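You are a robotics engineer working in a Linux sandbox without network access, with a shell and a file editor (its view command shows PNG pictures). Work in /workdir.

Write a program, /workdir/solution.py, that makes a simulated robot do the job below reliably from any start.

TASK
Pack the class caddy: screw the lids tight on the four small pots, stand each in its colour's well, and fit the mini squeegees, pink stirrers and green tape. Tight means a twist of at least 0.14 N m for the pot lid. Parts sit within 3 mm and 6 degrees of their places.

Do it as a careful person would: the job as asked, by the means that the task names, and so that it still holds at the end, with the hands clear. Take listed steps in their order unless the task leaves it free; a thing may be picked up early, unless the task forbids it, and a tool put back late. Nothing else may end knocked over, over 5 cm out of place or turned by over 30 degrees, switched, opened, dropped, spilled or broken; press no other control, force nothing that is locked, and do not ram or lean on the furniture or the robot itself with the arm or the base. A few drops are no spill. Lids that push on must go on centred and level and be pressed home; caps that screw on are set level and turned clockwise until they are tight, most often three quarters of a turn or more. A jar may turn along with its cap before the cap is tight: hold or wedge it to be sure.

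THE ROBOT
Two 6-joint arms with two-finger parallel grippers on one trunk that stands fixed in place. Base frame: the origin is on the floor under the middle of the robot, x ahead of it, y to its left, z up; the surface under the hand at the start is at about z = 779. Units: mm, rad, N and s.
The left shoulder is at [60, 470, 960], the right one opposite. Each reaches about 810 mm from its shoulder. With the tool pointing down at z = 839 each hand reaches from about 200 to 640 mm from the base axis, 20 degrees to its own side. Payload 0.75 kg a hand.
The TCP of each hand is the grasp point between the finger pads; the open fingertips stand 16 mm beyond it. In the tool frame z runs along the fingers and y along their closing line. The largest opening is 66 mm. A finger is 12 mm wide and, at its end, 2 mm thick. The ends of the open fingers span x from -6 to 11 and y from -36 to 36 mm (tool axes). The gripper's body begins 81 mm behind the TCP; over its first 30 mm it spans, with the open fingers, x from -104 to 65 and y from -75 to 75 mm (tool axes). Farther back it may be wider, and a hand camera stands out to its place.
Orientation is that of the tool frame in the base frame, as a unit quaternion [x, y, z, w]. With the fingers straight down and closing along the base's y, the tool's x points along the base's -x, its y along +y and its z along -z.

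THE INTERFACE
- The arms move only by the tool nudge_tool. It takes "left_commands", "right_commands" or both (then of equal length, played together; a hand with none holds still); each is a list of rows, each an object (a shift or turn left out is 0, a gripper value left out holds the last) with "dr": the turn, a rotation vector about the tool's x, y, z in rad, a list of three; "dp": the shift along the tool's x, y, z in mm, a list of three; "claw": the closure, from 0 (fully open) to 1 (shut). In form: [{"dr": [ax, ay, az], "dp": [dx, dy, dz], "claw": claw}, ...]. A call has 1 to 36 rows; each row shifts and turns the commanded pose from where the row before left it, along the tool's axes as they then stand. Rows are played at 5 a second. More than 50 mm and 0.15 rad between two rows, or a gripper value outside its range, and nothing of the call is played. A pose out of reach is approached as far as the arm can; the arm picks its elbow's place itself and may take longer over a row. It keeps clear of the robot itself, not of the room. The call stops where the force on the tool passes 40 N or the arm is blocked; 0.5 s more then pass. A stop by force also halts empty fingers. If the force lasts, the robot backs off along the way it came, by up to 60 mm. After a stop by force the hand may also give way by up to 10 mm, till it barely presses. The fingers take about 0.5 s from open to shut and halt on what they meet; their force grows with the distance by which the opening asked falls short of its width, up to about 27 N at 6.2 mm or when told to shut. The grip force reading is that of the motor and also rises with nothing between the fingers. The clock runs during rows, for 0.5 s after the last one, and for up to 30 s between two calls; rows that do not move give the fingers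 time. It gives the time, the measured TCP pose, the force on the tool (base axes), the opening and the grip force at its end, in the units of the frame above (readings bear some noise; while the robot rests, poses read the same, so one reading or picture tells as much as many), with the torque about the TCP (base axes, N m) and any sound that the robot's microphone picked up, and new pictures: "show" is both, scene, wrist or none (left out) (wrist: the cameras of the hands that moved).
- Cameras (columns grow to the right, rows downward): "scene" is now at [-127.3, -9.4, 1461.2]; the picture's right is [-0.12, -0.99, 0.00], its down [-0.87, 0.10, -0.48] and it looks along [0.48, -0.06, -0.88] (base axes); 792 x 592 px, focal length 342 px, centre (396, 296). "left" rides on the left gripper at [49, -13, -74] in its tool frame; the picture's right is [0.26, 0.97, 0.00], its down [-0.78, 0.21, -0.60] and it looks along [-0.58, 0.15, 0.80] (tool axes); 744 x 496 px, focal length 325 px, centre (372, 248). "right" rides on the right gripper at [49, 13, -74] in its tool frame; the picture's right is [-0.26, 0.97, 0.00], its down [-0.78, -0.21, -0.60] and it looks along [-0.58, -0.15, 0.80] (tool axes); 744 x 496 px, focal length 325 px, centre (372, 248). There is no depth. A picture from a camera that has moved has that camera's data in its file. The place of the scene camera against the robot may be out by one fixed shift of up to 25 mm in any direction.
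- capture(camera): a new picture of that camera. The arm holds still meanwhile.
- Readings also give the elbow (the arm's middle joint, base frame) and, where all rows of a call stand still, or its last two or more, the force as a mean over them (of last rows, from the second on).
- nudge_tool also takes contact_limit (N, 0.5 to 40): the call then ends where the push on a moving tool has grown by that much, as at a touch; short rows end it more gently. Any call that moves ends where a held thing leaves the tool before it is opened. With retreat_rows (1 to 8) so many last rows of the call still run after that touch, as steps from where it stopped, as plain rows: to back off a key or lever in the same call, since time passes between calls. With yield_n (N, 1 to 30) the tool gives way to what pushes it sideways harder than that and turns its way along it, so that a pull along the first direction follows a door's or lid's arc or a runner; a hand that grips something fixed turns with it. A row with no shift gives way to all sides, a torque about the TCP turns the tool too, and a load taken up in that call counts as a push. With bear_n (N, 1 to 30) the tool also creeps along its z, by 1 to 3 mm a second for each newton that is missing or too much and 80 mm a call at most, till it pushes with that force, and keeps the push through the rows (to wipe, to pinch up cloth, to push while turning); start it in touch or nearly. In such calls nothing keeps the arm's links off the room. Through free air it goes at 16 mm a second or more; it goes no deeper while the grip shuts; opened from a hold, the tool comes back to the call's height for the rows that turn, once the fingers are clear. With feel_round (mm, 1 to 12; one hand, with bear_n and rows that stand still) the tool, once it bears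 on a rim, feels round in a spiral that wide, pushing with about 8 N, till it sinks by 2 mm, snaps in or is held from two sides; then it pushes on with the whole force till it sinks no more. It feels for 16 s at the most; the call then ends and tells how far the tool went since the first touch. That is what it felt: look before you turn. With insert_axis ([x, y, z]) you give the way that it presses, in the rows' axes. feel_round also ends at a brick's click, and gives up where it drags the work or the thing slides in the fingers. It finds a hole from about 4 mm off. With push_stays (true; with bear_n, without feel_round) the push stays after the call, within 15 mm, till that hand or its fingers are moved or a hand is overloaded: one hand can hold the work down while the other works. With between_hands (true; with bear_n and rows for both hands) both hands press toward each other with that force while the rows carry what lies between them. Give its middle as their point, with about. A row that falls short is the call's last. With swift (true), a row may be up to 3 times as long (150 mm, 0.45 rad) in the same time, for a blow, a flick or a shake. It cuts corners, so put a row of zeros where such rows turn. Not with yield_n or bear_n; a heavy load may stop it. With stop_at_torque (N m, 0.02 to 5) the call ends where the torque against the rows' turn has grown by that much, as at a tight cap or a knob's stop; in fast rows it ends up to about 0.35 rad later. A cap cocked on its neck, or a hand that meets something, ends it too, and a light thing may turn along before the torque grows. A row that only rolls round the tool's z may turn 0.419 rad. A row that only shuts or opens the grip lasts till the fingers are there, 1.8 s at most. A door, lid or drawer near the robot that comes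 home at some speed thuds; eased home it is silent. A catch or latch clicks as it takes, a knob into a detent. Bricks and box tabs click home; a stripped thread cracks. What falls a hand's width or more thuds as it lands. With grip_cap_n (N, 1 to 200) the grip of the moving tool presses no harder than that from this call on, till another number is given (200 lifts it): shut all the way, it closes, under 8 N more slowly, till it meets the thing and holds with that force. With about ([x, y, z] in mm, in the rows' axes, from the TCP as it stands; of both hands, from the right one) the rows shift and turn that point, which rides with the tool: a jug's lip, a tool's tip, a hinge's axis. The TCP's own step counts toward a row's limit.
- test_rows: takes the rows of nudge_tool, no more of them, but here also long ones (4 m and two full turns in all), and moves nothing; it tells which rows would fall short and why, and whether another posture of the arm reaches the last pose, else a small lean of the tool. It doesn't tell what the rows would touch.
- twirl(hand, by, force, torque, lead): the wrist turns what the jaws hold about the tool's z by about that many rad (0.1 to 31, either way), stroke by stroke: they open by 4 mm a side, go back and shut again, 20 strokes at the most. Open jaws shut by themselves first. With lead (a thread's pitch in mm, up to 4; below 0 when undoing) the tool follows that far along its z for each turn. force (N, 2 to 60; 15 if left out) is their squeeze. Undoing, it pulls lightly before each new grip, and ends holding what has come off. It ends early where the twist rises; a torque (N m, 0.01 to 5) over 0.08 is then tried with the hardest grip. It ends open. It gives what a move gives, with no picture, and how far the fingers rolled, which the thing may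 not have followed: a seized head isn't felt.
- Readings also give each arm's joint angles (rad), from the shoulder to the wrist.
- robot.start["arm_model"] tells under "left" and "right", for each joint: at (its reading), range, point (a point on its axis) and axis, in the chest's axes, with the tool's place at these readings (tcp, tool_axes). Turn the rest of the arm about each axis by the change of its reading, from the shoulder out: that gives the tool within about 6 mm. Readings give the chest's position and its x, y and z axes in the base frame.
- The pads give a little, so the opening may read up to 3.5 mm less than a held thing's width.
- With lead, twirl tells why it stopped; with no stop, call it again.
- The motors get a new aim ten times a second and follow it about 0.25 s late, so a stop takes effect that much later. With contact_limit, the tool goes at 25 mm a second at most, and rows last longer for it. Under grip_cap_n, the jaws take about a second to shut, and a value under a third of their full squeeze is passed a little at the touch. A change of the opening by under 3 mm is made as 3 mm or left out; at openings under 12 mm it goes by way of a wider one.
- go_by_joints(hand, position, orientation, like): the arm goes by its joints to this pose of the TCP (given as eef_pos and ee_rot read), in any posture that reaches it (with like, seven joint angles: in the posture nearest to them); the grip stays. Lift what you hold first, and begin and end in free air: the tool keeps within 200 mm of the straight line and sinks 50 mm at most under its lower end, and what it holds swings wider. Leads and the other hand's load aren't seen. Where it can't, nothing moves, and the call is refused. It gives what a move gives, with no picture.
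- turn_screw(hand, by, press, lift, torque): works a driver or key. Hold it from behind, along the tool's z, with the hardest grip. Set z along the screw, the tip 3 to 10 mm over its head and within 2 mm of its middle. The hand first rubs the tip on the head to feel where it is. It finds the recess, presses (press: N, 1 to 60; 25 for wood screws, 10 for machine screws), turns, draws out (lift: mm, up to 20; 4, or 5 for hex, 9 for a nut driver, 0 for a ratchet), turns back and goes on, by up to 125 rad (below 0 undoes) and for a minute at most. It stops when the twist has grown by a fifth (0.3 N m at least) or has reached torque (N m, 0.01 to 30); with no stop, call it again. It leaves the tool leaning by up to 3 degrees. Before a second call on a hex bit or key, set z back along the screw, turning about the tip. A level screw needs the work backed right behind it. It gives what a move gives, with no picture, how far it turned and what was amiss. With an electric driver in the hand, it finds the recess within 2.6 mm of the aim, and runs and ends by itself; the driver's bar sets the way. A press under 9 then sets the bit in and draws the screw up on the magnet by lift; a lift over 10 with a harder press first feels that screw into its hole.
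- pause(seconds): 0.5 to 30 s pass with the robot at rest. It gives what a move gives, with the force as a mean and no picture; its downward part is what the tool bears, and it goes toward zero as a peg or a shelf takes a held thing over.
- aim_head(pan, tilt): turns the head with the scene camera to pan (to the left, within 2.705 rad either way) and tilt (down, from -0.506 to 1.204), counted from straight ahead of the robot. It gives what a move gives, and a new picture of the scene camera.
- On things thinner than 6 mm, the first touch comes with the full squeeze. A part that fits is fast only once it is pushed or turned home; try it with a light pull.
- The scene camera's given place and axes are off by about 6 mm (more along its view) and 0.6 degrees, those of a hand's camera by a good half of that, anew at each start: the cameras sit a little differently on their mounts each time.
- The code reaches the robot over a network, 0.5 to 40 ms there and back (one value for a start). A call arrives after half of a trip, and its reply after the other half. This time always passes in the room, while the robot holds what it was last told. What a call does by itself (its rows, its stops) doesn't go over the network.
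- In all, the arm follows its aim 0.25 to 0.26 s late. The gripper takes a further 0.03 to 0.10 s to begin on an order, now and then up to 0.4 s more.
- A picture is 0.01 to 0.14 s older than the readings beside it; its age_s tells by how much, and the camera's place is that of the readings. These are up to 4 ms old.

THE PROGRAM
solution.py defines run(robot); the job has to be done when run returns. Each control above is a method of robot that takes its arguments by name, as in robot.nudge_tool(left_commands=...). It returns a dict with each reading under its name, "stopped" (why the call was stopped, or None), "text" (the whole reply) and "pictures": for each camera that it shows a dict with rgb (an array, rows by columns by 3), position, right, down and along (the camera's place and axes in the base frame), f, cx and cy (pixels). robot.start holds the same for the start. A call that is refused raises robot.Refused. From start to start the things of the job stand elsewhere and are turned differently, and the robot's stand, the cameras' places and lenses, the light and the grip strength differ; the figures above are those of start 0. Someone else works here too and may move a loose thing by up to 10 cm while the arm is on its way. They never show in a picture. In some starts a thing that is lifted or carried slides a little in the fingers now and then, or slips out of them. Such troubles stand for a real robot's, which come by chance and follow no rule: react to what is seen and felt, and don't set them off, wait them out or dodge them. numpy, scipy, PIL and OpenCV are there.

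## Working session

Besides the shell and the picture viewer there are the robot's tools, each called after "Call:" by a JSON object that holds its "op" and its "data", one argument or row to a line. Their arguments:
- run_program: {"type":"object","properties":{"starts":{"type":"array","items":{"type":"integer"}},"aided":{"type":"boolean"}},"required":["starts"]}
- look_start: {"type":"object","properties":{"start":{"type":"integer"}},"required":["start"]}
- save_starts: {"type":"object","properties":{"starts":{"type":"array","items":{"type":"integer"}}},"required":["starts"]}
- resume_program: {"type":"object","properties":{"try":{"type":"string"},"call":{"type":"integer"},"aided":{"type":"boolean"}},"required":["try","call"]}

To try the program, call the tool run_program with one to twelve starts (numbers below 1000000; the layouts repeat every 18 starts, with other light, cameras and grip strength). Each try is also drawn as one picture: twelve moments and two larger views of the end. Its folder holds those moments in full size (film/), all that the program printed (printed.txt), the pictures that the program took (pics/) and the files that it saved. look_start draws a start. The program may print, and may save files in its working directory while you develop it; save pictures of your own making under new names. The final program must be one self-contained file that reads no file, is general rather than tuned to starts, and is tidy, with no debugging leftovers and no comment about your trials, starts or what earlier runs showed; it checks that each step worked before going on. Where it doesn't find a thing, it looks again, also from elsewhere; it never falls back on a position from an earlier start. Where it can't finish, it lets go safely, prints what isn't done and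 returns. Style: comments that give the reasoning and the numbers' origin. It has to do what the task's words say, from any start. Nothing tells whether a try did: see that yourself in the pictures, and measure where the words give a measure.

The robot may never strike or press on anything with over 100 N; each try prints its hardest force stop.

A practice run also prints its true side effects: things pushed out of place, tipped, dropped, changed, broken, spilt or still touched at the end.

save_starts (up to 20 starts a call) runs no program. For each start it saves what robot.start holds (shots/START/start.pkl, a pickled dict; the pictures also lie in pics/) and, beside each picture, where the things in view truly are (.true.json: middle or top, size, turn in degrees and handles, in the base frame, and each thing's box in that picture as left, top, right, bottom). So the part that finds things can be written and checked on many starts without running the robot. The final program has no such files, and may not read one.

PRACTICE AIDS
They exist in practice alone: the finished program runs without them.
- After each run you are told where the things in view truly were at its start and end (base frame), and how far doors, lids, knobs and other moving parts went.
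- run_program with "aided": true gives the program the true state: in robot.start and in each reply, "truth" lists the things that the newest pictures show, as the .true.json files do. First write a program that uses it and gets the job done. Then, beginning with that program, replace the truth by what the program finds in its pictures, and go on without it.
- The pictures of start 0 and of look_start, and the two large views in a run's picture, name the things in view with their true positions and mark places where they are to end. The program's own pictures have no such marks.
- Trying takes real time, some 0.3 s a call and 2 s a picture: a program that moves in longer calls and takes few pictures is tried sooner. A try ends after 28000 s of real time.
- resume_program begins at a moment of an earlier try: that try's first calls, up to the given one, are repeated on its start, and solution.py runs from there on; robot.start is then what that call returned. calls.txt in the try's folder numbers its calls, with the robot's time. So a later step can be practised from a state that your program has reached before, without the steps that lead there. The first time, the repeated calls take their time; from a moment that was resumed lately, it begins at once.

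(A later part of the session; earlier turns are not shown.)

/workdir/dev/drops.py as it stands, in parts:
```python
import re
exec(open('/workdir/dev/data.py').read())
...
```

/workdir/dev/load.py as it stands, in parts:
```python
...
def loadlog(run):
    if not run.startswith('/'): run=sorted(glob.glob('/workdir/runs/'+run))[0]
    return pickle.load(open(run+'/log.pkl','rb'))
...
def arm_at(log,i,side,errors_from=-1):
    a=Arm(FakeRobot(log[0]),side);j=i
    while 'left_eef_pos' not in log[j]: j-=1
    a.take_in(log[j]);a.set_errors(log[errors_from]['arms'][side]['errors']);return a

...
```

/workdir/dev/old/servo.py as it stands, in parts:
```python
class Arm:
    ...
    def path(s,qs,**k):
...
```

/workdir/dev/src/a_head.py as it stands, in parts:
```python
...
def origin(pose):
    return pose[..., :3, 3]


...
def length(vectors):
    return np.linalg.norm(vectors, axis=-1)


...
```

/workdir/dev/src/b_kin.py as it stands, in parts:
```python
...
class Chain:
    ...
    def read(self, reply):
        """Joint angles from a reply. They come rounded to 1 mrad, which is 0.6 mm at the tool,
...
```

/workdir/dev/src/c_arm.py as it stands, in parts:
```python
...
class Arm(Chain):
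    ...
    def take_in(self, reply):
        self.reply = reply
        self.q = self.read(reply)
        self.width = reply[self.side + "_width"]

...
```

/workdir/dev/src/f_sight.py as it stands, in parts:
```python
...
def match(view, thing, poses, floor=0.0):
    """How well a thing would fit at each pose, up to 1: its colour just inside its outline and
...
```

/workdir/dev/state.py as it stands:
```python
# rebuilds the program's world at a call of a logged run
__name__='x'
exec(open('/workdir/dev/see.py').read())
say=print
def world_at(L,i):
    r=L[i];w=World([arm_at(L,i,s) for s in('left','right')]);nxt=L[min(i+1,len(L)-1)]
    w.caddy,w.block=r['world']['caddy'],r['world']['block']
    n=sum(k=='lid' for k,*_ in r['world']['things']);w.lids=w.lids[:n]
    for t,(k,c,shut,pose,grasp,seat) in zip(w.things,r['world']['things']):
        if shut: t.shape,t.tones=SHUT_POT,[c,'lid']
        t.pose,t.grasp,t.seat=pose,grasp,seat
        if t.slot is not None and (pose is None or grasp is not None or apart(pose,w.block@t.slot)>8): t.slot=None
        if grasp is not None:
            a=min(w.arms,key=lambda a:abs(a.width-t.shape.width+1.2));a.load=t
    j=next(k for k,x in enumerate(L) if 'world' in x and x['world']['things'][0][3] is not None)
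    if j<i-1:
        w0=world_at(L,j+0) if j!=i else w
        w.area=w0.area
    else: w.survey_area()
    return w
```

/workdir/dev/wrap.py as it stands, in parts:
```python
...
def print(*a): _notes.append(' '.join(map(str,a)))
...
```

Call:
{"op": "run_program", "data": {
  "starts": [7,10,11,12,13,14],
  "aided": true
}}

```text
start 7: the program ran to its end; ended at 1605 s after 1099 calls; force stops 0; side effects: none; picture: runs/038_start7/film.png
truly, at the start (base frame, mm): class caddy middle [546.0, -30.0, 800.0], turned -86.0 degrees; red paste pot middle [425.0, 93.0, 797.0], turned -73.0 degrees; yellow paste pot middle [357.0, 167.0, 797.0], turned -89.0 degrees; white paste pot middle [424.0, 202.0, 797.0], turned 164.0 degrees; blue paste pot middle [527.0, 167.0, 797.0], turned -111.0 degrees; mini squeegee middle [494.0, -213.0, 810.0], turned -81.0 degrees; paddle stirrer middle [503.0, -270.0, 826.0], turned -81.0 degrees; mini squeegee middle [544.0, -205.0, 810.0], turned -81.0 degrees; paddle stirrer middle [553.0, -262.0, 826.0], turned -81.0 degrees; green tape roll middle [321.0, -270.0, 786.0], turned 159.0 degrees; pot lid middle [391.0, -10.0, 785.0], turned 180.0 degrees; pot lid middle [398.0, -97.0, 785.0], turned -96.0 degrees; pot lid middle [422.0, -187.0, 785.0], turned 159.0 degrees; pot lid middle [473.0, -443.0, 785.0], turned 80.0 degrees; drying block middle [523.0, -233.0, 793.0], turned -81.0 degrees
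truly, at the end (base frame, mm): class caddy middle [546.0, -30.0, 800.0], turned -86.0 degrees; red paste pot middle [512.0, 58.0, 804.0], turned 91.0 degrees; yellow paste pot middle [516.0, -2.0, 804.0], turned -150.0 degrees; white paste pot middle [408.0, 102.0, 797.0], turned -150.0 degrees; blue paste pot middle [524.0, -121.0, 804.0], turned -1.0 degrees; mini squeegee middle [578.0, 68.0, 812.0], turned -86.0 degrees; paddle stirrer middle [590.0, -130.0, 828.0], turned -87.0 degrees; mini squeegee middle [581.0, 18.0, 812.0], turned -85.0 degrees; paddle stirrer middle [588.0, -96.0, 828.0], turned -92.0 degrees; green tape roll middle [584.0, -43.0, 808.0], turned -64.0 degrees; pot lid middle [512.0, 58.0, 819.0], turned -48.0 degrees; pot lid middle [524.0, -121.0, 819.0], turned 19.0 degrees; pot lid middle [408.0, 102.0, 816.0], turned 144.0 degrees; pot lid middle [516.0, -2.0, 819.0], turned -130.0 degrees; drying block middle [521.0, -234.0, 793.0], turned -81.0 degrees
setbacks 20 not done 1

start 10: the program ran to its end; ended at 4108 s after 2778 calls; force stops 4, the hardest at 40 N; side effects: kit squeegee0 on the floor; picture: runs/038_start10/film.png
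truly, at the start (base frame, mm): class caddy middle [530.0, 41.0, 800.0], turned -89.0 degrees; red paste pot middle [581.0, 291.0, 797.0], turned -41.0 degrees; yellow paste pot middle [428.0, 220.0, 797.0], turned 174.0 degrees; white paste pot middle [362.0, 304.0, 797.0], turned 106.0 degrees; blue paste pot middle [355.0, 211.0, 797.0], turned 72.0 degrees; mini squeegee middle [512.0, -176.0, 810.0], turned -103.0 degrees; paddle stirrer middle [500.0, -231.0, 826.0], turned -103.0 degrees; mini squeegee middle [561.0, -187.0, 810.0], turned -103.0 degrees; paddle stirrer middle [548.0, -242.0, 826.0], turned -103.0 degrees; green tape roll middle [410.0, 117.0, 786.0], turned 145.0 degrees; pot lid middle [337.0, 76.0, 785.0], turned -77.0 degrees; pot lid middle [494.0, 288.0, 785.0], turned 105.0 degrees; pot lid middle [393.0, -21.0, 785.0], turned 25.0 degrees; pot lid middle [381.0, -188.0, 785.0], turned -39.0 degrees; drying block middle [531.0, -205.0, 793.0], turned -103.0 degrees
truly, at the end (base frame, mm): class caddy middle [542.0, 57.0, 800.0], turned -87.0 degrees; red paste pot middle [509.0, 145.0, 804.0], turned 85.0 degrees; yellow paste pot middle [350.0, 42.0, 797.0], turned 176.0 degrees; white paste pot middle [516.0, 25.0, 804.0], turned -129.0 degrees; blue paste pot middle [400.0, 140.0, 797.0], turned 95.0 degrees; mini squeegee middle [393.0, 1394.0, 4.0], turned -12.0 degrees; paddle stirrer middle [586.0, -43.0, 829.0], turned -85.0 degrees; mini squeegee middle [577.0, 104.0, 812.0], turned -87.0 degrees; paddle stirrer middle [584.0, -8.0, 829.0], turned -87.0 degrees; green tape roll middle [580.0, 43.0, 808.0], turned 79.0 degrees; pot lid middle [509.0, 145.0, 819.0], turned 125.0 degrees; pot lid middle [350.0, 42.0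, 816.0], turned -86.0 degrees; pot lid middle [516.0, 25.0, 819.0], turned -142.0 degrees; pot lid middle [381.0, -188.0, 785.0], turned -39.0 degrees; drying block middle [532.0, -204.0, 793.0], turned -103.0 degrees
setbacks 41 not done 3

start 11: the program ran to its end; ended at 973 s after 683 calls; force stops 0; side effects: none; picture: runs/038_start11/film.png
truly, at the start (base frame, mm): class caddy middle [508.0, -56.0, 800.0], turned -89.0 degrees; red paste pot middle [387.0, 106.0, 797.0], turned -45.0 degrees; yellow paste pot middle [334.0, 179.0, 797.0], turned 7.0 degrees; white paste pot middle [574.0, 158.0, 797.0], turned -138.0 degrees; blue paste pot middle [501.0, 131.0, 797.0], turned -98.0 degrees; mini squeegee middle [475.0, -245.0, 810.0], turned -87.0 degrees; paddle stirrer middle [478.0, -302.0, 826.0], turned -87.0 degrees; mini squeegee middle [525.0, -242.0, 810.0], turned -87.0 degrees; paddle stirrer middle [528.0, -299.0, 826.0], turned -87.0 degrees; green tape roll middle [407.0, -264.0, 786.0], turned 94.0 degrees; pot lid middle [435.0, 200.0, 785.0], turned 89.0 degrees; pot lid middle [403.0, 7.0, 785.0], turned 91.0 degrees; pot lid middle [388.0, -93.0, 785.0], turned -70.0 degrees; pot lid middle [448.0, -401.0, 785.0], turned -50.0 degrees; drying block middle [501.0, -267.0, 793.0], turned -87.0 degrees
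truly, at the end (base frame, mm): class caddy middle [508.0, -57.0, 800.0], turned -89.0 degrees; red paste pot middle [478.0, 33.0, 804.0], turned 75.0 degrees; yellow paste pot middle [480.0, -27.0, 804.0], turned 109.0 degrees; white paste pot middle [480.0, -86.0, 804.0], turned -8.0 degrees; blue paste pot middle [481.0, -147.0, 804.0], turned 27.0 degrees; mini squeegee middle [545.0, 38.0, 812.0], turned -89.0 degrees; paddle stirrer middle [549.0, -159.0, 829.0], turned 93.0 degrees; mini squeegee middle [546.0, -11.0, 812.0], turned -89.0 degrees; paddle stirrer middle [547.0, -124.0, 828.0], turned -88.0 degrees; green tape roll middle [546.0, -72.0, 808.0], turned -41.0 degrees; pot lid middle [478.0, 33.0, 819.0], turned -52.0 degrees; pot lid middle [480.0, -27.0, 819.0], turned -140.0 degrees; pot lid middle [480.0, -86.0, 819.0], turned -75.0 degrees; pot lid middle [481.0, -147.0, 819.0], turned -54.0 degrees; drying block middle [502.0, -267.0, 793.0], turned -86.0 degrees
setbacks 2 not done 0

start 12: the program ran to its end; ended at 808 s after 589 calls; force stops 0; side effects: none; picture: runs/038_start12/film.png
truly, at the start (base frame, mm): class caddy middle [489.0, -127.0, 800.0], turned -83.0 degrees; red paste pot middle [366.0, 144.0, 797.0], turned 43.0 degrees; yellow paste pot middle [538.0, 63.0, 797.0], turned 13.0 degrees; white paste pot middle [303.0, 53.0, 797.0], turned -28.0 degrees; blue paste pot middle [392.0, 60.0, 797.0], turned -62.0 degrees; mini squeegee middle [462.0, -330.0, 810.0], turned -88.0 degrees; paddle stirrer middle [464.0, -387.0, 826.0], turned -88.0 degrees; mini squeegee middle [512.0, -328.0, 810.0], turned -88.0 degrees; paddle stirrer middle [514.0, -385.0, 826.0], turned -88.0 degrees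; green tape roll middle [352.0, -407.0, 786.0], turned -163.0 degrees; pot lid middle [362.0, -85.0, 785.0], turned 1.0 degrees; pot lid middle [289.0, -73.0, 785.0], turned -9.0 degrees; pot lid middle [359.0, -169.0, 785.0], turned -63.0 degrees; pot lid middle [319.0, -285.0, 785.0], turned -107.0 degrees; drying block middle [488.0, -353.0, 793.0], turned -88.0 degrees; backing sheet middle [722.0, -40.0, 779.0], its own corners [[572.0, 190.0, 779.0], [572.0, -270.0, 779.0], [872.0, -270.0, 779.0], [872.0, 190.0, 779.0]], 100% lying open
truly, at the end (base frame, mm): class caddy middle [490.0, -128.0, 800.0], turned -83.0 degrees; red paste pot middle [452.0, -42.0, 804.0], turned 109.0 degrees; yellow paste pot middle [459.0, -101.0, 804.0], turned 50.0 degrees; white paste pot middle [466.0, -160.0, 804.0], turned 81.0 degrees; blue paste pot middle [473.0, -220.0, 804.0], turned 49.0 degrees; mini squeegee middle [518.0, -29.0, 812.0], turned -83.0 degrees; paddle stirrer middle [540.0, -226.0, 828.0], turned -83.0 degrees; mini squeegee middle [521.0, -79.0, 812.0], turned -83.0 degrees; paddle stirrer middle [535.0, -191.0, 828.0], turned -85.0 degrees; green tape roll middle [530.0, -139.0, 808.0], turned 98.0 degrees; pot lid middle [459.0, -101.0, 819.0], turned 105.0 degrees; pot lid middle [452.0, -42.0, 819.0], turned 24.0 degrees; pot lid middle [466.0, -160.0, 819.0], turned -179.0 degrees; pot lid middle [473.0, -220.0, 819.0], turned 179.0 degrees; drying block middle [489.0, -353.0, 793.0], turned -88.0 degrees
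setbacks 0 not done 0

start 13: the program ran to its end; ended at 2885 s after 2167 calls; force stops 0; side effects: none; picture: runs/038_start13/film.png
truly, at the start (base frame, mm): class caddy middle [483.0, -39.0, 800.0], turned -92.0 degrees; red paste pot middle [312.0, 125.0, 797.0], turned -12.0 degrees; yellow paste pot middle [465.0, 185.0, 797.0], turned -96.0 degrees; white paste pot middle [385.0, 154.0, 797.0], turned -158.0 degrees; blue paste pot middle [345.0, 33.0, 797.0], turned 48.0 degrees; mini squeegee middle [447.0, -223.0, 810.0], turned -104.0 degrees; paddle stirrer middle [434.0, -278.0, 826.0], turned -104.0 degrees; mini squeegee middle [496.0, -235.0, 810.0], turned -104.0 degrees; paddle stirrer middle [482.0, -290.0, 826.0], turned -104.0 degrees; green tape roll middle [466.0, -411.0, 786.0], turned -62.0 degrees; pot lid middle [532.0, 172.0, 785.0], turned -4.0 degrees; pot lid middle [348.0, -339.0, 785.0], turned 24.0 degrees; pot lid middle [327.0, -90.0, 785.0], turned -39.0 degrees; pot lid middle [331.0, -265.0, 785.0], turned -96.0 degrees; drying block middle [466.0, -252.0, 793.0], turned -104.0 degrees
truly, at the end (base frame, mm): class caddy middle [506.0, -25.0, 800.0], turned -96.0 degrees; red paste pot middle [487.0, 66.0, 804.0], turned 116.0 degrees; yellow paste pot middle [330.0, 24.0, 797.0], turned 133.0 degrees; white paste pot middle [426.0, 75.0, 797.0], turned -147.0 degrees; blue paste pot middle [470.0, -112.0, 804.0], turned 128.0 degrees; mini squeegee middle [555.0, 66.0, 812.0], turned -96.0 degrees; paddle stirrer middle [534.0, -132.0, 829.0], turned 86.0 degrees; mini squeegee middle [547.0, 16.0, 812.0], turned -96.0 degrees; paddle stirrer middle [537.0, -97.0, 829.0], turned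 -93.0 degrees; green tape roll middle [542.0, -45.0, 809.0], turned -176.0 degrees; pot lid middle [487.0, 66.0, 819.0], turned 127.0 degrees; pot lid middle [348.0, -339.0, 785.0], turned 24.0 degrees; pot lid middle [330.0, 24.0, 816.0], turned -3.0 degrees; pot lid middle [470.0, -112.0, 819.0], turned -151.0 degrees; drying block middle [465.0, -252.0, 793.0], turned -104.0 degrees
setbacks 34 not done 2

start 14: the program ran to its end; ended at 917 s after 645 calls; force stops 0; side effects: none; picture: runs/038_start14/film.png
truly, at the start (base frame, mm): class caddy middle [470.0, -17.0, 800.0], turned -96.0 degrees; red paste pot middle [425.0, 160.0, 797.0], turned -110.0 degrees; yellow paste pot middle [570.0, 244.0, 797.0], turned -107.0 degrees; white paste pot middle [410.0, 246.0, 797.0], turned 159.0 degrees; blue paste pot middle [565.0, 166.0, 797.0], turned -52.0 degrees; mini squeegee middle [509.0, -194.0, 810.0], turned -96.0 degrees; paddle stirrer middle [503.0, -250.0, 826.0], turned -96.0 degrees; mini squeegee middle [559.0, -199.0, 810.0], turned -96.0 degrees; paddle stirrer middle [553.0, -256.0, 826.0], turned -96.0 degrees; green tape roll middle [459.0, -348.0, 786.0], turned -153.0 degrees; pot lid middle [328.0, 78.0, 785.0], turned -56.0 degrees; pot lid middle [348.0, 169.0, 785.0], turned -135.0 degrees; pot lid middle [402.0, -198.0, 785.0], turned -129.0 degrees; pot lid middle [346.0, -4.0, 785.0], turned -82.0 degrees; drying block middle [532.0, -220.0, 793.0], turned -96.0 degrees
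truly, at the end (base frame, mm): class caddy middle [470.0, -17.0, 800.0], turned -96.0 degrees; red paste pot middle [453.0, 76.0, 804.0], turned 4.0 degrees; yellow paste pot middle [446.0, 16.0, 804.0], turned -87.0 degrees; white paste pot middle [439.0, -43.0, 804.0], turned -118.0 degrees; blue paste pot middle [432.0, -103.0, 804.0], turned -136.0 degrees; mini squeegee middle [519.0, 73.0, 812.0], turned -97.0 degrees; paddle stirrer middle [500.0, -89.0, 828.0], turned -96.0 degrees; mini squeegee middle [513.0, 24.0, 812.0], turned -98.0 degrees; paddle stirrer middle [496.0, -123.0, 828.0], turned -97.0 degrees; green tape roll middle [507.0, -36.0, 808.0], turned 83.0 degrees; pot lid middle [453.0, 76.0, 819.0], turned 111.0 degrees; pot lid middle [446.0, 16.0, 819.0], turned -13.0 degrees; pot lid middle [432.0, -103.0, 819.0], turned -143.0 degrees; pot lid middle [439.0, -43.0, 819.0], turned 43.0 degrees; drying block middle [532.0, -219.0, 793.0], turned -95.0 degrees
setbacks 3 not done 0
```

```bash
cd /workdir; head -c 7000 runs/038_start7/notes.txt
```

```text
[64 118] bring the caddy within reach
[65 119]   seats [ 1.6  12.31  0.48  1.46  3.76]
[65 119]   seats [1.03 9.11 0.26 1.46 3.1 ]
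[65 119] shut the red pot for packing
[82 144]   set [ 0.54 -1.32  1.26] grasp [ 0.74 -0.1  11.6 ] -0.02
[83 148]   sank 2.5
[88 161]   sank 6.1
[106 187]   twists [0.71] friction 0.01
[117 204] shut the yellow pot for packing
shut the yellow pot for packing: the right hand missed the lid
[126 218] SETBACK ['set_lid', 'bring', 'pick']
[133 224] shut the yellow pot for packing
[171 282]   set [ 0.57 -2.12  1.01] grasp [-0.13 -0.07 10.3 ] -0.02
[172 286]   sank 2.4
[177 297]   sank 5.7
[194 322]   twists [0.64] friction 0.02
[208 340] shut the white pot for packing
[244 396]   set [ 1.82 -1.76  3.13] grasp [ 0.29 -0.11 10.39] -0.02
[246 398]   set [ 1.23 -1.85  2.89] grasp [ 0.29 -0.11 10.39] -0.02
[248 399]   set [ 0.78 -0.39  2.76] grasp [ 0.29 -0.11 10.39] -0.02
shut the white pot for packing: the white pot is not where it was seen
[253 403] SETBACK ['set_lid', 'sight']
[258 407] shut the white pot for packing
[269 435]   tumbled white pot [(np.float64(0.55), array([732., 426., 796.]), np.float64(0.0)), (np.float64(0.58), array([745., 446., 801.]), np.float64(1.57)), (np.float64(0.47), array([719., 440., 817.]), np.float64(1.53))]
[283 457]   tumbled white pot []
shut the white pot for packing: the white pot is not where it was seen
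[283 457] SETBACK ['prepare', 'bring', 'pick', 'sight']
[290 464] shut the white pot for packing
[294 485]   tumbled white pot [(np.float64(0.85), array([515., -64., 843.]), np.float64(0.15))]
[297 493]   tumbled white pot [(np.float64(0.85), array([521., -60., 829.]), np.float64(0.18))]
[300 497]   tumbled white pot [(np.float64(0.85), array([523., -60., 825.]), np.float64(0.26))]
[303 501]   tumbled white pot [(np.float64(0.85), array([522., -58., 823.]), np.float64(0.31))]
shut the white pot for packing: the right hand missed the white pot
[306 506] SETBACK ['prepare', 'bring', 'pick']
[313 512] shut the white pot for packing
[317 532]   tumbled white pot [(np.float64(0.85), array([516., -63., 843.]), np.float64(0.17))]
[320 542]   tumbled white pot [(np.float64(0.42), array([502., -62., 818.]), np.float64(0.0)), (np.float64(0.42), array([502., -62., 818.]), np.float64(0.0)), (np.float64(0.5), array([515., -66., 808.]), np.float64(0.63))]
shut the white pot for packing: no grip takes the white pot to its place
[320 542] SETBACK ['prepare', 'bring', '__init__', 'best_route']
[327 550] shut the white pot for packing
shut the white pot for packing: no grip takes the white pot to its place
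[329 554] SETBACK ['prepare', 'bring', '__init__', 'best_route']
[333 558] shut the blue pot for packing
shut the blue pot for packing: the lid is not where it was seen
[337 564] SETBACK ['set_lid', 'bring', 'pick', 'sight']
[344 571] shut the blue pot for packing
[354 591]   tumbled lid [(np.float64(0.85), array([415.,  94., 817.]), np.float64(0.28))]
[357 595]   tumbled lid [(np.float64(0.84), array([415.,  94., 817.]), np.float64(0.03))]
[360 599]   tumbled lid [(np.float64(0.83), array([414.,  95., 816.]), np.float64(0.58))]
[363 604]   tumbled lid [(np.float64(0.31), array([424.,  88., 802.]), np.float64(1.57)), (np.float64(0.31), array([423.,  88., 802.]), np.float64(1.57)), (np.float64(0.59), array([415.,  95., 812.]), np.float64(1.48))]
[367 614]   tumbled lid [(np.float64(0.6), array([415.,  95., 813.]), np.float64(0.68))]
[371 624]   tumbled lid [(np.float64(0.84), array([415.,  94., 817.]), np.float64(0.02))]
[374 629]   tumbled lid [(np.float64(0.84), array([415.,  95., 817.]), np.float64(0.02))]
[377 632]   tumbled lid [(np.float64(0.85), array([415.,  95., 817.]), np.float64(0.02))]
[380 635]   tumbled lid [(np.float64(0.85), array([415.,  95., 816.]), np.float64(0.46))]
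[383 640]   tumbled lid [(np.float64(0.72), array([415.,  96., 817.]), np.float64(0.02))]
[386 644]   tumbled lid [(np.float64(0.85), array([415.,  95., 816.]), np.float64(0.17))]
[389 647]   tumbled lid [(np.float64(0.8), array([415.,  95., 816.]), np.float64(0.79))]
[393 654]   tumbled lid [(np.float64(0.32), array([425.,  84., 802.]), np.float64(1.57)), (np.float64(0.78), array([414.,  95., 817.]), np.float64(0.01))]
shut the blue pot for packing: the lid would not sit right in a hand
[393 654] SETBACK ['set_lid', 'bring']
[400 662] shut the blue pot for packing
[405 671]   tumbled lid [(np.float64(0.85), array([415.,  95., 817.]), np.float64(0.03))]
[408 674]   tumbled lid [(np.float64(0.84), array([415.,  95., 817.]), np.float64(0.03))]
[420 695]   set [ 1.32 -2.81  5.99] grasp [-0.29 -0.24  9.18] 0.47
[422 696]   set [ 2.11 -2.2   5.2 ] grasp [-0.29 -0.24  9.18] 0.47
[424 698]   set [ 1.02 -1.32  4.78] grasp [-0.29 -0.24  9.18] 0.47
shut the blue pot for packing: the lid is not where it was seen
[440 716] SETBACK ['set_lid', 'bring', 'pick', 'sight']
[447 722] shut the blue pot for packing
[457 739]   tumbled lid [(np.float64(0.85), array([410.,  99., 817.]), np.float64(0.09))]
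[480 765]   tumbled lid [(np.float64(0.82), array([410.,  99., 816.]), np.float64(0.51))]
[483 769]   tumbled lid [(np.float64(0.31), array([415.,  98., 802.]), np.float64(1.57)), (np.float64(0.31), array([415.,  98., 802.]), np.float64(1.57)), (np.float64(0.7), array([410.,  99., 816.]), np.float64(0.03))]
[486 773]   tumbled lid [(np.float64(0.84), array([410., 100., 816.]), np.float64(0.14))]
[489 777]   tumbled lid [(np.float64(0.74), array([411.,  99., 815.]), np.float64(0.59))]
[492 782]   tumbled lid [(np.float64(0.77), array([410.,  99., 817.]), np.float64(0.02))]
[495 787]   tumbled lid [(np.float64(0.82), array([410.,  99., 817.]), np.float64(0.03))]
[498 790]   tumbled lid [(np.float64(0.83), array([410.,  99., 817.]), np.float64(0.03))]
[501 794]   tumbled lid [(np.float64(0.84), array([410.,  99., 817.]), np.float64(0.03))]
[504 797]   tumbled lid [(np.float64(0.84), array([410.,  99., 816.]), np.float64(0.56))]
[507 801]   tumbled lid [(np.float64(0.33), array([424.,  95., 802.]), np.float64(1.57)), (np.float64(0.33), array([424.,  95., 802.]), np.float64(1.57)), (np.float64(0.78), array([409.,  99., 817.]), np.float64(0.01))]
[510 805]   tumbled lid [(np.float64(0.84), array([410.,  99., 816.]), np.float64(0.58))]
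[513 810]   tumbled lid [(np.float64(0.32), array([419.,  93., 802.]), np.float64(1.57)), (np.float64(0.32), array([419.,  93., 802.]), np.float64(1.57)), (np.float64(0.78), array([410., 100., 817.]), np.float64(0.01))]
shut the blue pot for packing: the lid would not sit right in a hand
[513 810] SETBACK ['set_lid', 'bring']
[520 818] shut the blue pot for packing
[525 827]   tumbled lid [(np.float64(0.85), array([410., 100., 817.]), np.float64(0.03))]
[528 830]   tumbled lid [(np.float64(0.85), array([410., 100., 816.]), np.float64(0.08))]
[531 834]   tumbled lid [(np.float64(0.85), array([410., 100., 817.]), np.float64(0.04))]
[534 837]   tumbled lid [(np.float64(0.85), array([410., 100., 816.]), np.float64(0.11))]
[537 840]   tumbled lid
```

```bash
cd /workdir; head -c 6000 runs/038_start13/notes.txt
```

```text
[65 126] bring the caddy within reach
[66 127]   seats [0.27 4.54 0.04 1.45 1.02]
[66 127]   seats [0.12 3.89 0.   1.45 0.17]
[66 127] shut the red pot for packing
[83 152]   set [ 0.94 -0.82  2.53] grasp [-0.31  0.11  9.97] -0.02
[85 153]   set [2.02 0.49 2.5 ] grasp [-0.31  0.11  9.97] -0.02
[86 157]   sank 2.6
[91 168]   sank 6.3
[108 193]   twists [0.36] friction 0.02
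[123 214] shut the yellow pot for packing
[160 261]   set [ 1.65 -1.48  2.74] grasp [-0.18  0.05 10.52] -0.03
[162 263]   set [ 1.63 -1.11  2.59] grasp [-0.18  0.05 10.52] -0.03
[164 264]   set [ 0.73 -1.42  2.59] grasp [-0.18  0.05 10.52] -0.03
shut the yellow pot for packing: the yellow pot is not where it was seen
[169 267] SETBACK ['set_lid', 'sight']
[174 272] shut the yellow pot for packing
shut the yellow pot for packing: the yellow pot is not in sight
[191 314] SETBACK []
[199 322] shut the yellow pot for packing
shut the yellow pot for packing: the yellow pot is not in sight
[217 362] SETBACK []
[225 369] shut the yellow pot for packing
shut the yellow pot for packing: the yellow pot is not in sight
[243 410] SETBACK []
[251 417] shut the yellow pot for packing
shut the yellow pot for packing: the yellow pot is not in sight
[269 458] SETBACK []
[277 465] shut the white pot for packing
[302 517]   set [ 7.76 -4.   20.11] grasp [-0.73  0.04 10.14] -0.03
[304 519]   set [ 8.04 -5.01 17.16] grasp [-0.73  0.04 10.14] -0.03
[306 520]   set [ 6.76 -4.73 16.81] grasp [-0.73  0.04 10.14] -0.03
[314 527]   set [-0.28  0.23 -3.64] grasp [-6.88  0.04 -2.14] -0.59
[315 531]   sank 2.7
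[320 542]   sank 2.5
shut the white pot for packing: the right hand missed the white pot
[336 572] SETBACK ['tighten']
[344 579] shut the white pot for packing
[363 631]   tumbled yellow pot [(np.float64(0.41), array([461.,  -8., 818.]), np.float64(0.0)), (np.float64(0.41), array([461.,  -8., 818.]), np.float64(0.0)), (np.float64(0.85), array([462.,  -5., 846.]), np.float64(0.06))]
shut the white pot for packing: the right hand missed the white pot
[377 663] SETBACK ['tighten']
[385 671] shut the white pot for packing
[390 688]   tumbled yellow pot [(np.float64(0.4), array([461.,  -5., 831.]), np.float64(0.1))]
shut the white pot for packing: the right hand missed the white pot
[403 715] SETBACK ['tighten']
[411 722] shut the white pot for packing
[416 739]   tumbled yellow pot [(np.float64(0.4), array([461.,   1., 841.]), np.float64(0.46))]
[430 764]   twists [0.93] friction 0.02
[445 787] shut the blue pot for packing
[449 796]   tumbled yellow pot [(np.float64(0.85), array([461.,  -5., 843.]), np.float64(0.11))]
shut the blue pot for packing: the lid is not where it was seen
[474 840] SETBACK ['set_lid', 'bring', 'pick', 'sight']
[481 847] shut the blue pot for packing
[485 855]   tumbled yellow pot [(np.float64(0.85), array([464.,  -4., 843.]), np.float64(0.09))]
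[504 883]   set [ 0.73 -0.79  0.95] grasp [-0.96  0.    9.08] -0.01
[505 887]   sank 3.0
[510 899]   sank 5.4
[528 925]   twists [0.44] friction 0.02
[543 945] fit a red pot at -90 mm
[562 966]   [-0.2   1.14 -6.57] home [  0.12   0.2  -12.56] lean 0.12
[562 966]   release [ -0.01   0.36 -12.56]
[566 970]   seat red pot [-0.33 -1.41  1.86  0.03 -0.01  0.15] True
[566 970] fit a white pot at +30 mm
[675 1069]   [ 0.54  0.72 -6.85] home [-0.7  -0.54 -9.85] home [-0.72  0.02 -9.45] [ 0.52 -0.17 -7.36] home [ 0.3  -0.32 -9.2 ] home [ 0.15 -0.42 -9.29] [-0.48  0.15 -5.99] home [-0.41 -0.66 -9.53] home [-0.62 -0.37 -9.25] [ 0.8   1.63 -5.05] home [-1.1   0.41 -9.13] home [-1.11 -0.02 -9.26] [ 0.52  1.16 -6.74] home [-0.49 -0.61 -9.41] home [-0.2  -0.15 -9.11] [ 0.4  -0.39 -6.98] home [ 0.04 -0.5  -9.66] home [-0.11 -0.61 -9.17] [ 0.07  1.27 -3.47] home [-0.92 -0.19 -9.4 ] home [-0.95 -0.04 -9.06] [-0.35 -0.04 -6.76] home [-0.35 -0.6  -9.17] home [-0.22  0.03 -8.9 ] [ 0.64  1.8  -8.18] home [-0.66 -1.21 -9.31] home [-0.94 -1.28 -9.17] [ 0.17  0.13 -6.26] home [-0.36 -0.55 -9.38] home [-0.01 -0.24 -9.13] lean 0.07
fit a white pot at +30 mm: the white pot would not go into its place
[686 1082] SETBACK ['run']
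[693 1088] fit a white pot at +30 mm
[697 1096]   tumbled yellow pot [(np.float64(0.85), array([466.,  -2., 844.]), np.float64(0.09))]
fit a white pot at +30 mm: the white pot is not where it was seen
[701 1107] SETBACK ['__init__', 'bring', 'pick', 'sight']
[708 1114] fit a white pot at +30 mm
[821 1216]   [ 0.41 -0.18 -6.  ] home [-0.08 -0.33 -9.46] home [-0.18 -0.57 -9.51] [ 0.61  0.63 -6.29] home [ 0.13 -0.4  -9.05] home [ 0.07 -0.3  -9.02] [ 0.87  0.09 -5.78] home [ 0.41 -0.79 -9.4 ] home [ 0.46 -0.36 -8.97] [ 0.34  1.7  -6.5 ] home [-0.68 -0.04 -9.19] home [-1.44 -1.63 -9.02] [ 0.12  1.08 -5.92] home [-0.69 -0.26 -9.25] home [-0.57 -0.17 -9.18] [ 0.02 -1.58 -4.39] home [-0.85 -2.93 -9.38] home [-0.99 -3.07 -9.3 ] [ 0.37  0.11 -3.18] home [-0.4  -0.34 -9.57] home [-0.26  0.27 -9.05] [ 0.39  0.29 -5.77] home [-0.27 -0.69 -9.25] home [-0.54 -0.8  -8.87] [ 1.13  1.23 -5.51] home [ 0.14 -0.3  -9.32] home [-0.45 -1.54 -9.21] [ 0.49  1.01 -5.97] home [ 0.07 -0.9  -9.25] home [ 0.06 -0.18 -9.04] lean 0.15
fit a white pot at +30 mm: the white pot would not go into its place
[832 1228] SETBACK ['run']
[839 1234] fit a white pot at +30 mm
[843 1242]   tumbled yellow pot [(np.float64(0.85), array([472.,   3., 844.]), np.float64(0.03))]
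[941 1323]   [-0.02  1.42 -6.22] home [-0.43  0.1  -9.52] home [-1.09 -3.57 -9.29] [ 1.17 -0.46  4.2 ] [ 0.82 -0.17 -5.48] home [ 0.28 -0.64 -9.19] home [ 0.35 -0.49 -9.03] [ 0.26  1.41 -6.14] home [-0.28 -0.73 -9.24] home [-0.29 -0.77 -9.37] [ 0.57  1.04 -7.44] home [ 0.3  -0.95 -9.5 ] home [ 0.37 -0.4  -9.23] [ 2.62 -0.67 -4.38] home [ 0.18 -0.63 -9.28] home [ 0.37 -0.69 -9.06] [ 0.23  2.67 -7.23] home [-0.47 -0.62 -9.37] home [-0.47 -0.64 -9.22] [-0.16 -0.37 -5.91] home [-0.02 -0.94 -8.81] home [-0.19 -1.26 -8.97] [ 1.14  1.51 -6.57] home [ 0.33 -0.63 -9.37] home [ 0.55 -0.36 -9.2 ] [ 0.13  0.42 -6.19] home [-0.13 -0.27 -9.03] home [-0.31 -1.26 -9.01] lean
```

```bash
cd /workdir; cat dev/data.py | head -40; cat > /tmp/t4.py <<'EOF'
import re
exec(open('/workdir/dev/data.py').read())
for run in sorted(sum([glob.glob('/workdir/runs/'+g) for g in sys.argv[1:]],[])):
    if not os.path.exists(run+'/notes.txt'): continue
    out=[]
    for l in open(run+'/notes.txt'):
        m=re.match(r'\[(\d+) \d+\]   set \[(.*?)\] grasp \[(.*?)\] (\S+)',l)
        if m: out.append('%.1f'%float(m[2].split()[2]))
        if 'sank' in l and out and not out[-1].endswith('|'): out[-1]+='|'
    if out: print(run[14:],' '.join(out)[:150])
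EOF
sed -i 's/^import re/import re,os/' /tmp/t4.py; python3 /tmp/t4.py '02*' '03*'
```

```text
exec(open('/workdir/dev/load.py').read())
RUNS=['016_start0','017_start1','017_start2','017_start3','017_start8']+['020_start%d'%i for i in range(104,111)]
def true_things(T):
    out=[]
    for t in T:
        n=t['name']
        k=('lid',LID) if 'pot lid' in n else (n.split()[0],OPEN_POT) if 'paste pot' in n else ('squeegee',SQUEEGEE) if 'mini squeegee' in n else ('stirrer',STIRRER) if 'paddle' in n else ('tape',TAPE) if 'green tape' in n else None
        if k: out.append((k[0],k[1],shift(t['centre'][0],t['centre'][1],t['foot_top_z'][0]+k[1].grip_height)@turn(Z,np.radians(t['yaw']))))
    return out
def true_caddy(T):
    c=[t for t in T if 'caddy' in t['name']][0];return shift(*c['centre'][:2],801)@turn(Z,np.radians(c['yaw']))
def head_entry(L): return next(r for r in L if r['name']=='aim_head')
def mk(k,sh): return Thing('pot',sh,k) if k in COLOURS else Thing(k,sh)
def draw(img,view,thing,pose,floor=0,col=(0,255,0)):
    for _,px,n,sh in outline(view,thing,pose[None],96,floor):
        for p in px[0][sh[0]]: cv2.circle(img,(int(round(p[0])),int(round(p[1]))),0,col,-1)
034_start18 1.8| 1.5| 1.4| 1.4|
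034_start19 1.5| 4.4 3.4 3.4 3.6 4.2 3.8 1.7| 1.0| 1.5|
034_start24 3.1 2.9 1.8| 4.1 1.7| 0.2| 0.2|
034_start27 1.2| 1.8| 1.1| 1.2|
034_start3 1.0| 6.1 1.2| 4.2 1.4| 1.1|
034_start8 1.3| 0.7| 4.8 4.1 1.9| 3.3 2.0|
037_start20 1.6| 1.6| 6.2 5.8 5.9 4.5 2.0|
037_start22 1.9| 6.7 6.4 6.2 7.5 7.3
037_start3 1.2|
037_start8 1.4|
038_start10 1.9| 6.2 5.8 5.7 5.0 4.3 3.6 1.8| 1.0|
038_start11 1.8| 3.1 1.1| 0.8| 1.4|
038_start12 1.7| 0.6| 1.1| 4.8 1.9|
038_start13 2.5 2.5| 2.7 2.6 2.6 20.1 17.2 16.8 -3.6| 0.9|
038_start14 1.6| 2.0| 1.0| 1.1|
038_start7 1.3| 1.0| 3.1 2.9 2.8 6.0 5.2 4.8 1.1|
```

```bash
cd /workdir; grep -v "tumbled" runs/038_start10/notes.txt | cut -c1-220 | head -70
```

```text
[58 118] bring the caddy within reach
[59 120]   seats [ 0.16  3.93 16.47  4.69  3.39]
[59 120]   seats [ 0.08  3.59 15.4   1.5   1.6 ]
[59 120] shut the red pot for packing
[79 149]   set [0.63 0.27 1.95] grasp [ 0.59 -0.1  13.45] -0.01
[80 153]   sank 2.8
[85 164]   sank 6.1
[102 191]   twists [0.29] friction 0.02
[117 212] shut the yellow pot for packing
shut the yellow pot for packing: the lid is not where it was seen
[122 222] SETBACK ['set_lid', 'bring', 'pick', 'sight']
[129 229] shut the yellow pot for packing
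[149 257]   set [ 1.04 -1.38  6.25] grasp [ 1.48 -0.15 14.36] -0.01
[151 258]   set [ 3.46 -1.06  5.84] grasp [ 1.48 -0.15 14.36] -0.01
[153 260]   set [ 2.63 -2.62  5.68] grasp [ 1.48 -0.15 14.36] -0.01
shut the yellow pot for packing: the yellow pot is not where it was seen
[158 263] SETBACK ['set_lid', 'sight']
[163 267] shut the yellow pot for packing
shut the yellow pot for packing: the yellow pot is not in sight
[180 313] SETBACK []
[187 319] shut the yellow pot for packing
shut the yellow pot for packing: the yellow pot is not in sight
[205 363] SETBACK []
[212 369] shut the yellow pot for packing
shut the yellow pot for packing: the yellow pot is not in sight
[230 414] SETBACK []
[237 420] shut the white pot for packing
   !! call 262 stopped in row 4 (left hand): the force on the tool passed its limit at 40 N (the readings are from after the stop); the commanded pose is now the mea
shut the white pot for packing: stopped in row 4 (left hand): the force on the tool passed its limit at 40 N (the readings are from after the stop); the commanded pose is now the measured one
[262 476] SETBACK ['set_lid', 'slide', 'follow', 'send', 'play']
[269 482] shut the white pot for packing
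   !! call 293 stopped in row 2 (left hand): the force on the tool passed its limit at 40 N (the readings are from after the stop); the commanded pose is now the mea
shut the white pot for packing: stopped in row 2 (left hand): the force on the tool passed its limit at 40 N (the readings are from after the stop); the commanded pose is now the measured one
[293 542] SETBACK ['set_lid', 'slide', 'follow', 'send', 'play']
[300 548] shut the white pot for packing
shut the white pot for packing: the lid is not where it was seen
[332 616] SETBACK ['set_lid', 'bring', 'pick', 'sight']
[339 622] shut the white pot for packing
[379 691]   set [ 4.29 -3.22  5.04] grasp [ 0.51 -0.15 10.33] 0.48
[381 692]   set [ 3.39 -2.14  4.32] grasp [ 0.51 -0.15 10.33] 0.48
[383 694]   set [ 4.32 -0.8   3.64] grasp [ 0.51 -0.15 10.33] 0.48
shut the white pot for packing: the lid is not where it was seen
[399 711] SETBACK ['set_lid', 'bring', 'pick', 'sight']
[406 717] shut the white pot for packing
   !! call 457 stopped in row 4 (left hand): the force on the tool passed its limit at 40 N (the readings are from after the stop); the commanded pose is now the mea
shut the white pot for packing: stopped in row 4 (left hand): the force on the tool passed its limit at 40 N (the readings are from after the stop); the commanded pose is now the measured one
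[457 800] SETBACK ['set_lid', 'slide', 'follow', 'send', 'play']
[462 804] shut the blue pot for packing
[484 859]   set [ 1.86 -1.27  1.76] grasp [-2.32 -0.28 -2.38] -0.13
[485 863]   sank 0.9
[490 874]   sank 0.4
[495 886]   sank 0.1
[500 897]   sank -0.2
[518 926]   twists [0.66] friction 0.00
[532 944] fit a red pot at -90 mm
[564 999]   [ 0.88 -0.31 -5.18] home [ -0.53  -0.15 -13.72] lean -0.16
[564 999]   release [ -0.48  -0.53 -13.72]
[568 1003]   seat red pot [ 0.2   0.54  1.02 -0.02  0.01 -0.15] True
[568 1003] fit a blue pot at +90 mm
[677 1102]   [ 0.06  2.51 -5.48] home [  0.31   0.03 -10.9 ] home [  0.21   0.06 -10.87] [-0.83  0.94 -8.63] home [ -0.18  -0.51 -11.06] home [  0.01  -0.52 -11.01] [-0.2  -0.39  1.95] [-0.33  1.66 -5.15] home [ -0.08  -
fit a blue pot at +90 mm: the blue pot would not go into its place
[689 1113] SETBACK ['run']
[696 1120] fit a blue pot at +90 mm
[796 1215]   [ 0.09  1.84 -6.21] home [ -0.15   0.23 -11.01] home [  0.06   0.15 -11.08] [ 0.23  1.68 -5.49] home [  0.09  -0.79 -10.85] home [ -0.02  -0.99 -10.96] [-0.42 -1.83  3.1 ] [ 0.2   1.4  -4.65] home [  0.6    
fit a blue pot at +90 mm: the blue pot would not go into its place
[808 1227] SETBACK ['run']
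[815 1233] fit a blue pot at +90 mm
[923 1333]   [ 0.39 -0.52  1.72] [ 0.2  0.4 -6.6] home [  0.03  -0.44 -11.04] home [ -0.06  -0.26 -11.02] [-0.06 -1.24 -5.4 ] home [ -0.77  -1.9  -10.99] home [ -0.72  -1.9  -10.99] [-0.44  2.09 -4.99] home [ -0.18   0.4
fit a blue pot at +90 mm: the blue pot would not go into its place
[935 1345] SETBACK ['run']
```

```bash
cd /workdir; cat > /tmp/t5.py <<'EOF'
import re,os
exec(open('/workdir/dev/state.py').read())
for run in sorted(sum([glob.glob('/workdir/runs/'+g) for g in sys.argv[1:]],[])):
    L=loadlog(run);print('==',run[14:])
    for l in open(run+'/notes.txt'):
        m=re.match(r'\[(\d+) \d+\]   set \[(.*?)\] grasp \[(.*?)\] (\S+)',l)
        if m:
            i=int(m[1]);r=L[i];side='left' if 'left_commands' in r['args'] else 'right'
            a=arm_at(L,i,side);a.take_in({**r});p=origin(a.pose)
            near=lambda n:min([t for t in r['truth'] if n in t['name']],key=lambda t:length(np.array(t['centre'])-p),default=None)
            lid,pot=near('pot lid'),near('paste')
            print(i,side[0],'read',np.array(m[2].split(),float).round(1),'gz',m[3].split()[2],'lean',m[4],'| lid',lid and (lid['centre'],lid['tilt']),'pot',pot and (pot['centre'],pot['tilt']),'F',np.round(r[side+'_force']))
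EOF
python3 /tmp/t5.py '038_start7' '038_start10' '038_start13' '034_start19' 034_start8 2>&1 | cut -c1-200
```

```text
== 034_start19
84 l read [ 0.8 -0.9  1.5] gz 10.55 lean -0.02 | lid ([335.0, 108.0, 816.0], 0) pot ([335.0, 108.0, 797.0], 0) F [ 1. -4. 11.]
153 l read [ 1.9 -1.3  4.4] gz 11.68 lean -0.02 | lid ([482.0, 190.0, 819.0], 5) pot ([480.0, 191.0, 797.0], 0) F [ 4. -3. 10.]
155 l read [ 3.1 -1.5  3.4] gz 11.68 lean -0.02 | lid ([483.0, 190.0, 818.0], 8) pot ([481.0, 192.0, 797.0], 0) F [ 2. -3. 13.]
157 l read [ 3.7 -1.6  3.4] gz 11.68 lean -0.02 | lid ([483.0, 190.0, 818.0], 8) pot ([482.0, 192.0, 797.0], 0) F [ 2. -2. 15.]
167 l read [ 1.4 -0.4  3.6] gz 10.69 lean -0.16 | lid ([483.0, 191.0, 818.0], 7) pot ([481.0, 193.0, 797.0], 0) F [ 1. -1. 11.]
169 l read [ 4.6 -2.8  4.2] gz 10.69 lean -0.16 | lid ([486.0, 189.0, 818.0], 8) pot ([484.0, 191.0, 797.0], 0) F [ 0.  0. 14.]
171 l read [ 2.8 -0.9  3.8] gz 10.69 lean -0.16 | lid ([484.0, 191.0, 818.0], 8) pot ([482.0, 193.0, 797.0], 0) F [ 2. -2. 13.]
197 l read [ 2.9 -1.   1.7] gz 11.75 lean -0.02 | lid ([485.0, 192.0, 816.0], 0) pot ([485.0, 192.0, 797.0], 0) F [ 3. -2. 11.]
269 l read [ 0.2 -1.   1. ] gz 11.87 lean -0.02 | lid ([347.0, 184.0, 816.0], 0) pot ([347.0, 184.0, 797.0], 0) F [ 0. -2. 14.]
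346 l read [ 1.7 -1.1  1.5] gz 12.02 lean -0.01 | lid ([462.0, 117.0, 816.0], 0) pot ([462.0, 117.0, 797.0], 0) F [-3.  2. 10.]
== 034_start8
105 l read [ 0.6 -0.5  1.3] gz 9.7 lean -0.02 | lid ([408.0, 183.0, 816.0], 0) pot ([408.0, 183.0, 797.0], 0) F [-0.  0. 15.]
195 r read [-1.5  0.5  0.7] gz 10.09 lean -0.02 | lid ([433.0, -276.0, 816.0], 0) pot ([433.0, -276.0, 797.0], 0) F [-0. -0. 14.]
326 l read [ 1.8 -1.2  4.8] gz 10.73 lean -0.02 | lid ([487.0, 183.0, 820.0], 2) pot ([486.0, 184.0, 797.0], 0) F [-0. -0. 14.]
328 l read [ 2.2 -2.   4.1] gz 10.73 lean -0.02 | lid ([488.0, 183.0, 819.0], 5) pot ([486.0, 184.0, 797.0], 0) F [ 0. -0. 13.]
330 l read [ 1.6 -1.   1.9] gz 10.73 lean -0.02 | lid ([487.0, 184.0, 817.0], 3) pot ([486.0, 184.0, 798.0], 3) F [ 2. -1. 12.]
402 l read [ 1.2 -2.8  3.3] gz 9.67 lean -0.01 | lid ([415.0, 85.0, 819.0], 6) pot ([414.0, 87.0, 797.0], 0) F [ 4. -6. 12.]
404 l read [ 0.3 -0.2  2. ] gz 9.67 lean -0.01 | lid ([414.0, 87.0, 817.0], 4) pot ([413.0, 89.0, 798.0], 4) F [-2.  2. 10.]
== 038_start10
79 l read [0.6 0.3 2. ] gz 13.45 lean -0.01 | lid ([581.0, 291.0, 816.0], 0) pot ([581.0, 291.0, 797.0], 0) F [ 1. -1.  9.]
149 l read [ 1.  -1.4  6.2] gz 14.36 lean -0.01 | lid ([430.0, 219.0, 816.0], 0) pot ([430.0, 219.0, 797.0], 0) F [-1.  0. 17.]
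151 l read [ 3.5 -1.1  5.8] gz 14.36 lean -0.01 | lid ([432.0, 219.0, 816.0], 0) pot ([432.0, 219.0, 797.0], 0) F [ 2. -1. 18.]
153 l read [ 2.6 -2.6  5.7] gz 14.36 lean -0.01 | lid ([431.0, 218.0, 816.0], 0) pot ([431.0, 218.0, 797.0], 0) F [ 2. -2. 17.]
379 l read [ 4.3 -3.2  5. ] gz 10.33 lean 0.48 | lid ([379.0, 288.0, 821.0], 23) pot ([384.0, 283.0, 803.0], 23) F [-1.  1. 21.]
381 l read [ 3.4 -2.1  4.3] gz 10.33 lean 0.48 | lid ([378.0, 289.0, 820.0], 19) pot ([382.0, 285.0, 803.0], 19) F [ 0. -2. 18.]
383 l read [ 4.3 -0.8  3.6] gz 10.33 lean 0.48 | lid ([379.0, 291.0, 820.0], 16) pot ([383.0, 287.0, 802.0], 16) F [ 2. -1. 14.]
484 l read [ 1.9 -1.3  1.8] gz -2.38 lean -0.13 | lid ([357.0, 210.0, 817.0], 3) pot ([356.0, 211.0, 798.0], 3) F [ 2. -2. 13.]
1930 l read [ 1.  -0.4  1. ] gz 12.14 lean -0.02 | lid ([417.0, 244.0, 816.0], 0) pot ([417.0, 244.0, 797.0], 0) F [ 3. -2. 14.]
== 038_start13
83 l read [ 0.9 -0.8  2.5] gz 9.97 lean -0.02 | lid ([312.0, 124.0, 816.0], 0) pot ([312.0, 124.0, 797.0], 0) F [ 1. -1. 16.]
85 l read [2.  0.5 2.5] gz 9.97 lean -0.02 | lid ([314.0, 125.0, 816.0], 0) pot ([314.0, 125.0, 797.0], 0) F [ 1. -1. 15.]
160 l read [ 1.6 -1.5  2.7] gz 10.52 lean -0.03 | lid ([466.0, 185.0, 816.0], 0) pot ([466.0, 185.0, 797.0], 0) F [ 4. -3. 14.]
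162 l read [ 1.6 -1.1  2.6] gz 10.52 lean -0.03 | lid ([466.0, 185.0, 816.0], 0) pot ([466.0, 185.0, 797.0], 0) F [ 3. -2. 14.]
164 l read [ 0.7 -1.4  2.6] gz 10.52 lean -0.03 | lid ([465.0, 185.0, 816.0], 0) pot ([465.0, 185.0, 797.0], 0) F [ 4. -1. 15.]
302 l read [ 7.8 -4.  20.1] gz 10.14 lean -0.03 | lid ([392.0, 152.0, 852.0], 0) pot ([392.0, 152.0, 833.0], 0) F [-2.  4. 28.]
304 l read [ 8.  -5.  17.2] gz 10.14 lean -0.03 | lid ([392.0, 152.0, 852.0], 0) pot ([392.0, 152.0, 833.0], 0) F [-0.  1. 28.]
306 l read [ 6.8 -4.7 16.8] gz 10.14 lean -0.03 | lid ([391.0, 152.0, 852.0], 0) pot ([390.0, 152.0, 833.0], 0) F [-1.  3. 28.]
314 l read [-0.3  0.2 -3.6] gz -2.14 lean -0.59 | lid ([389.0, 148.0, 818.0], 2) pot ([388.0, 149.0, 800.0], 2) F [ 2. -1.  3.]
504 l read [ 0.7 -0.8  1. ] gz 9.08 lean -0.01 | lid ([346.0, 32.0, 816.0], 0) pot ([346.0, 32.0, 797.0], 0) F [ 2. -4. 14.]
== 038_start7
82 l read [ 0.5 -1.3  1.3] gz 11.6 lean -0.02 | lid ([426.0, 92.0, 816.0], 0) pot ([426.0, 92.0, 797.0], 0) F [-0. -2. 10.]
171 l read [ 0.6 -2.1  1. ] gz 10.3 lean -0.02 | lid ([357.0, 165.0, 816.0], 0) pot ([357.0, 165.0, 797.0], 0) F [-0.  1. 12.]
244 l read [ 1.8 -1.8  3.1] gz 10.39 lean -0.02 | lid ([425.0, 201.0, 816.0], 0) pot ([425.0, 201.0, 797.0], 0) F [-0. -1. 14.]
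246 l read [ 1.2 -1.8  2.9] gz 10.39 lean -0.02 | lid ([425.0, 201.0, 816.0], 0) pot ([425.0, 201.0, 797.0], 0) F [ 1. -1. 15.]
248 l read [ 0.8 -0.4  2.8] gz 10.39 lean -0.02 | lid ([424.0, 203.0, 816.0], 0) pot ([424.0, 203.0, 797.0], 0) F [ 1. -2. 14.]
420 l read [ 1.3 -2.8  6. ] gz 9.18 lean 0.47 | lid ([537.0, 149.0, 821.0], 24) pot ([542.0, 143.0, 804.0], 24) F [12. -9. 14.]
422 l read [ 2.1 -2.2  5.2] gz 9.18 lean 0.47 | lid ([538.0, 150.0, 820.0], 20) pot ([542.0, 145.0, 803.0], 20) F [ 0. -2. 11.]
424 l read [ 1.  -1.3  4.8] gz 9.18 lean 0.47 | lid ([536.0, 151.0, 820.0], 18) pot ([540.0, 146.0, 802.0], 18) F [-3.  2. 10.]
1033 l read [ 0.2 -1.7  1.1] gz 11.95 lean -0.01 | lid ([503.0, 153.0, 816.0], 0) pot ([503.0, 153.0, 797.0], 0) F [ 3. -2. 10.]
```

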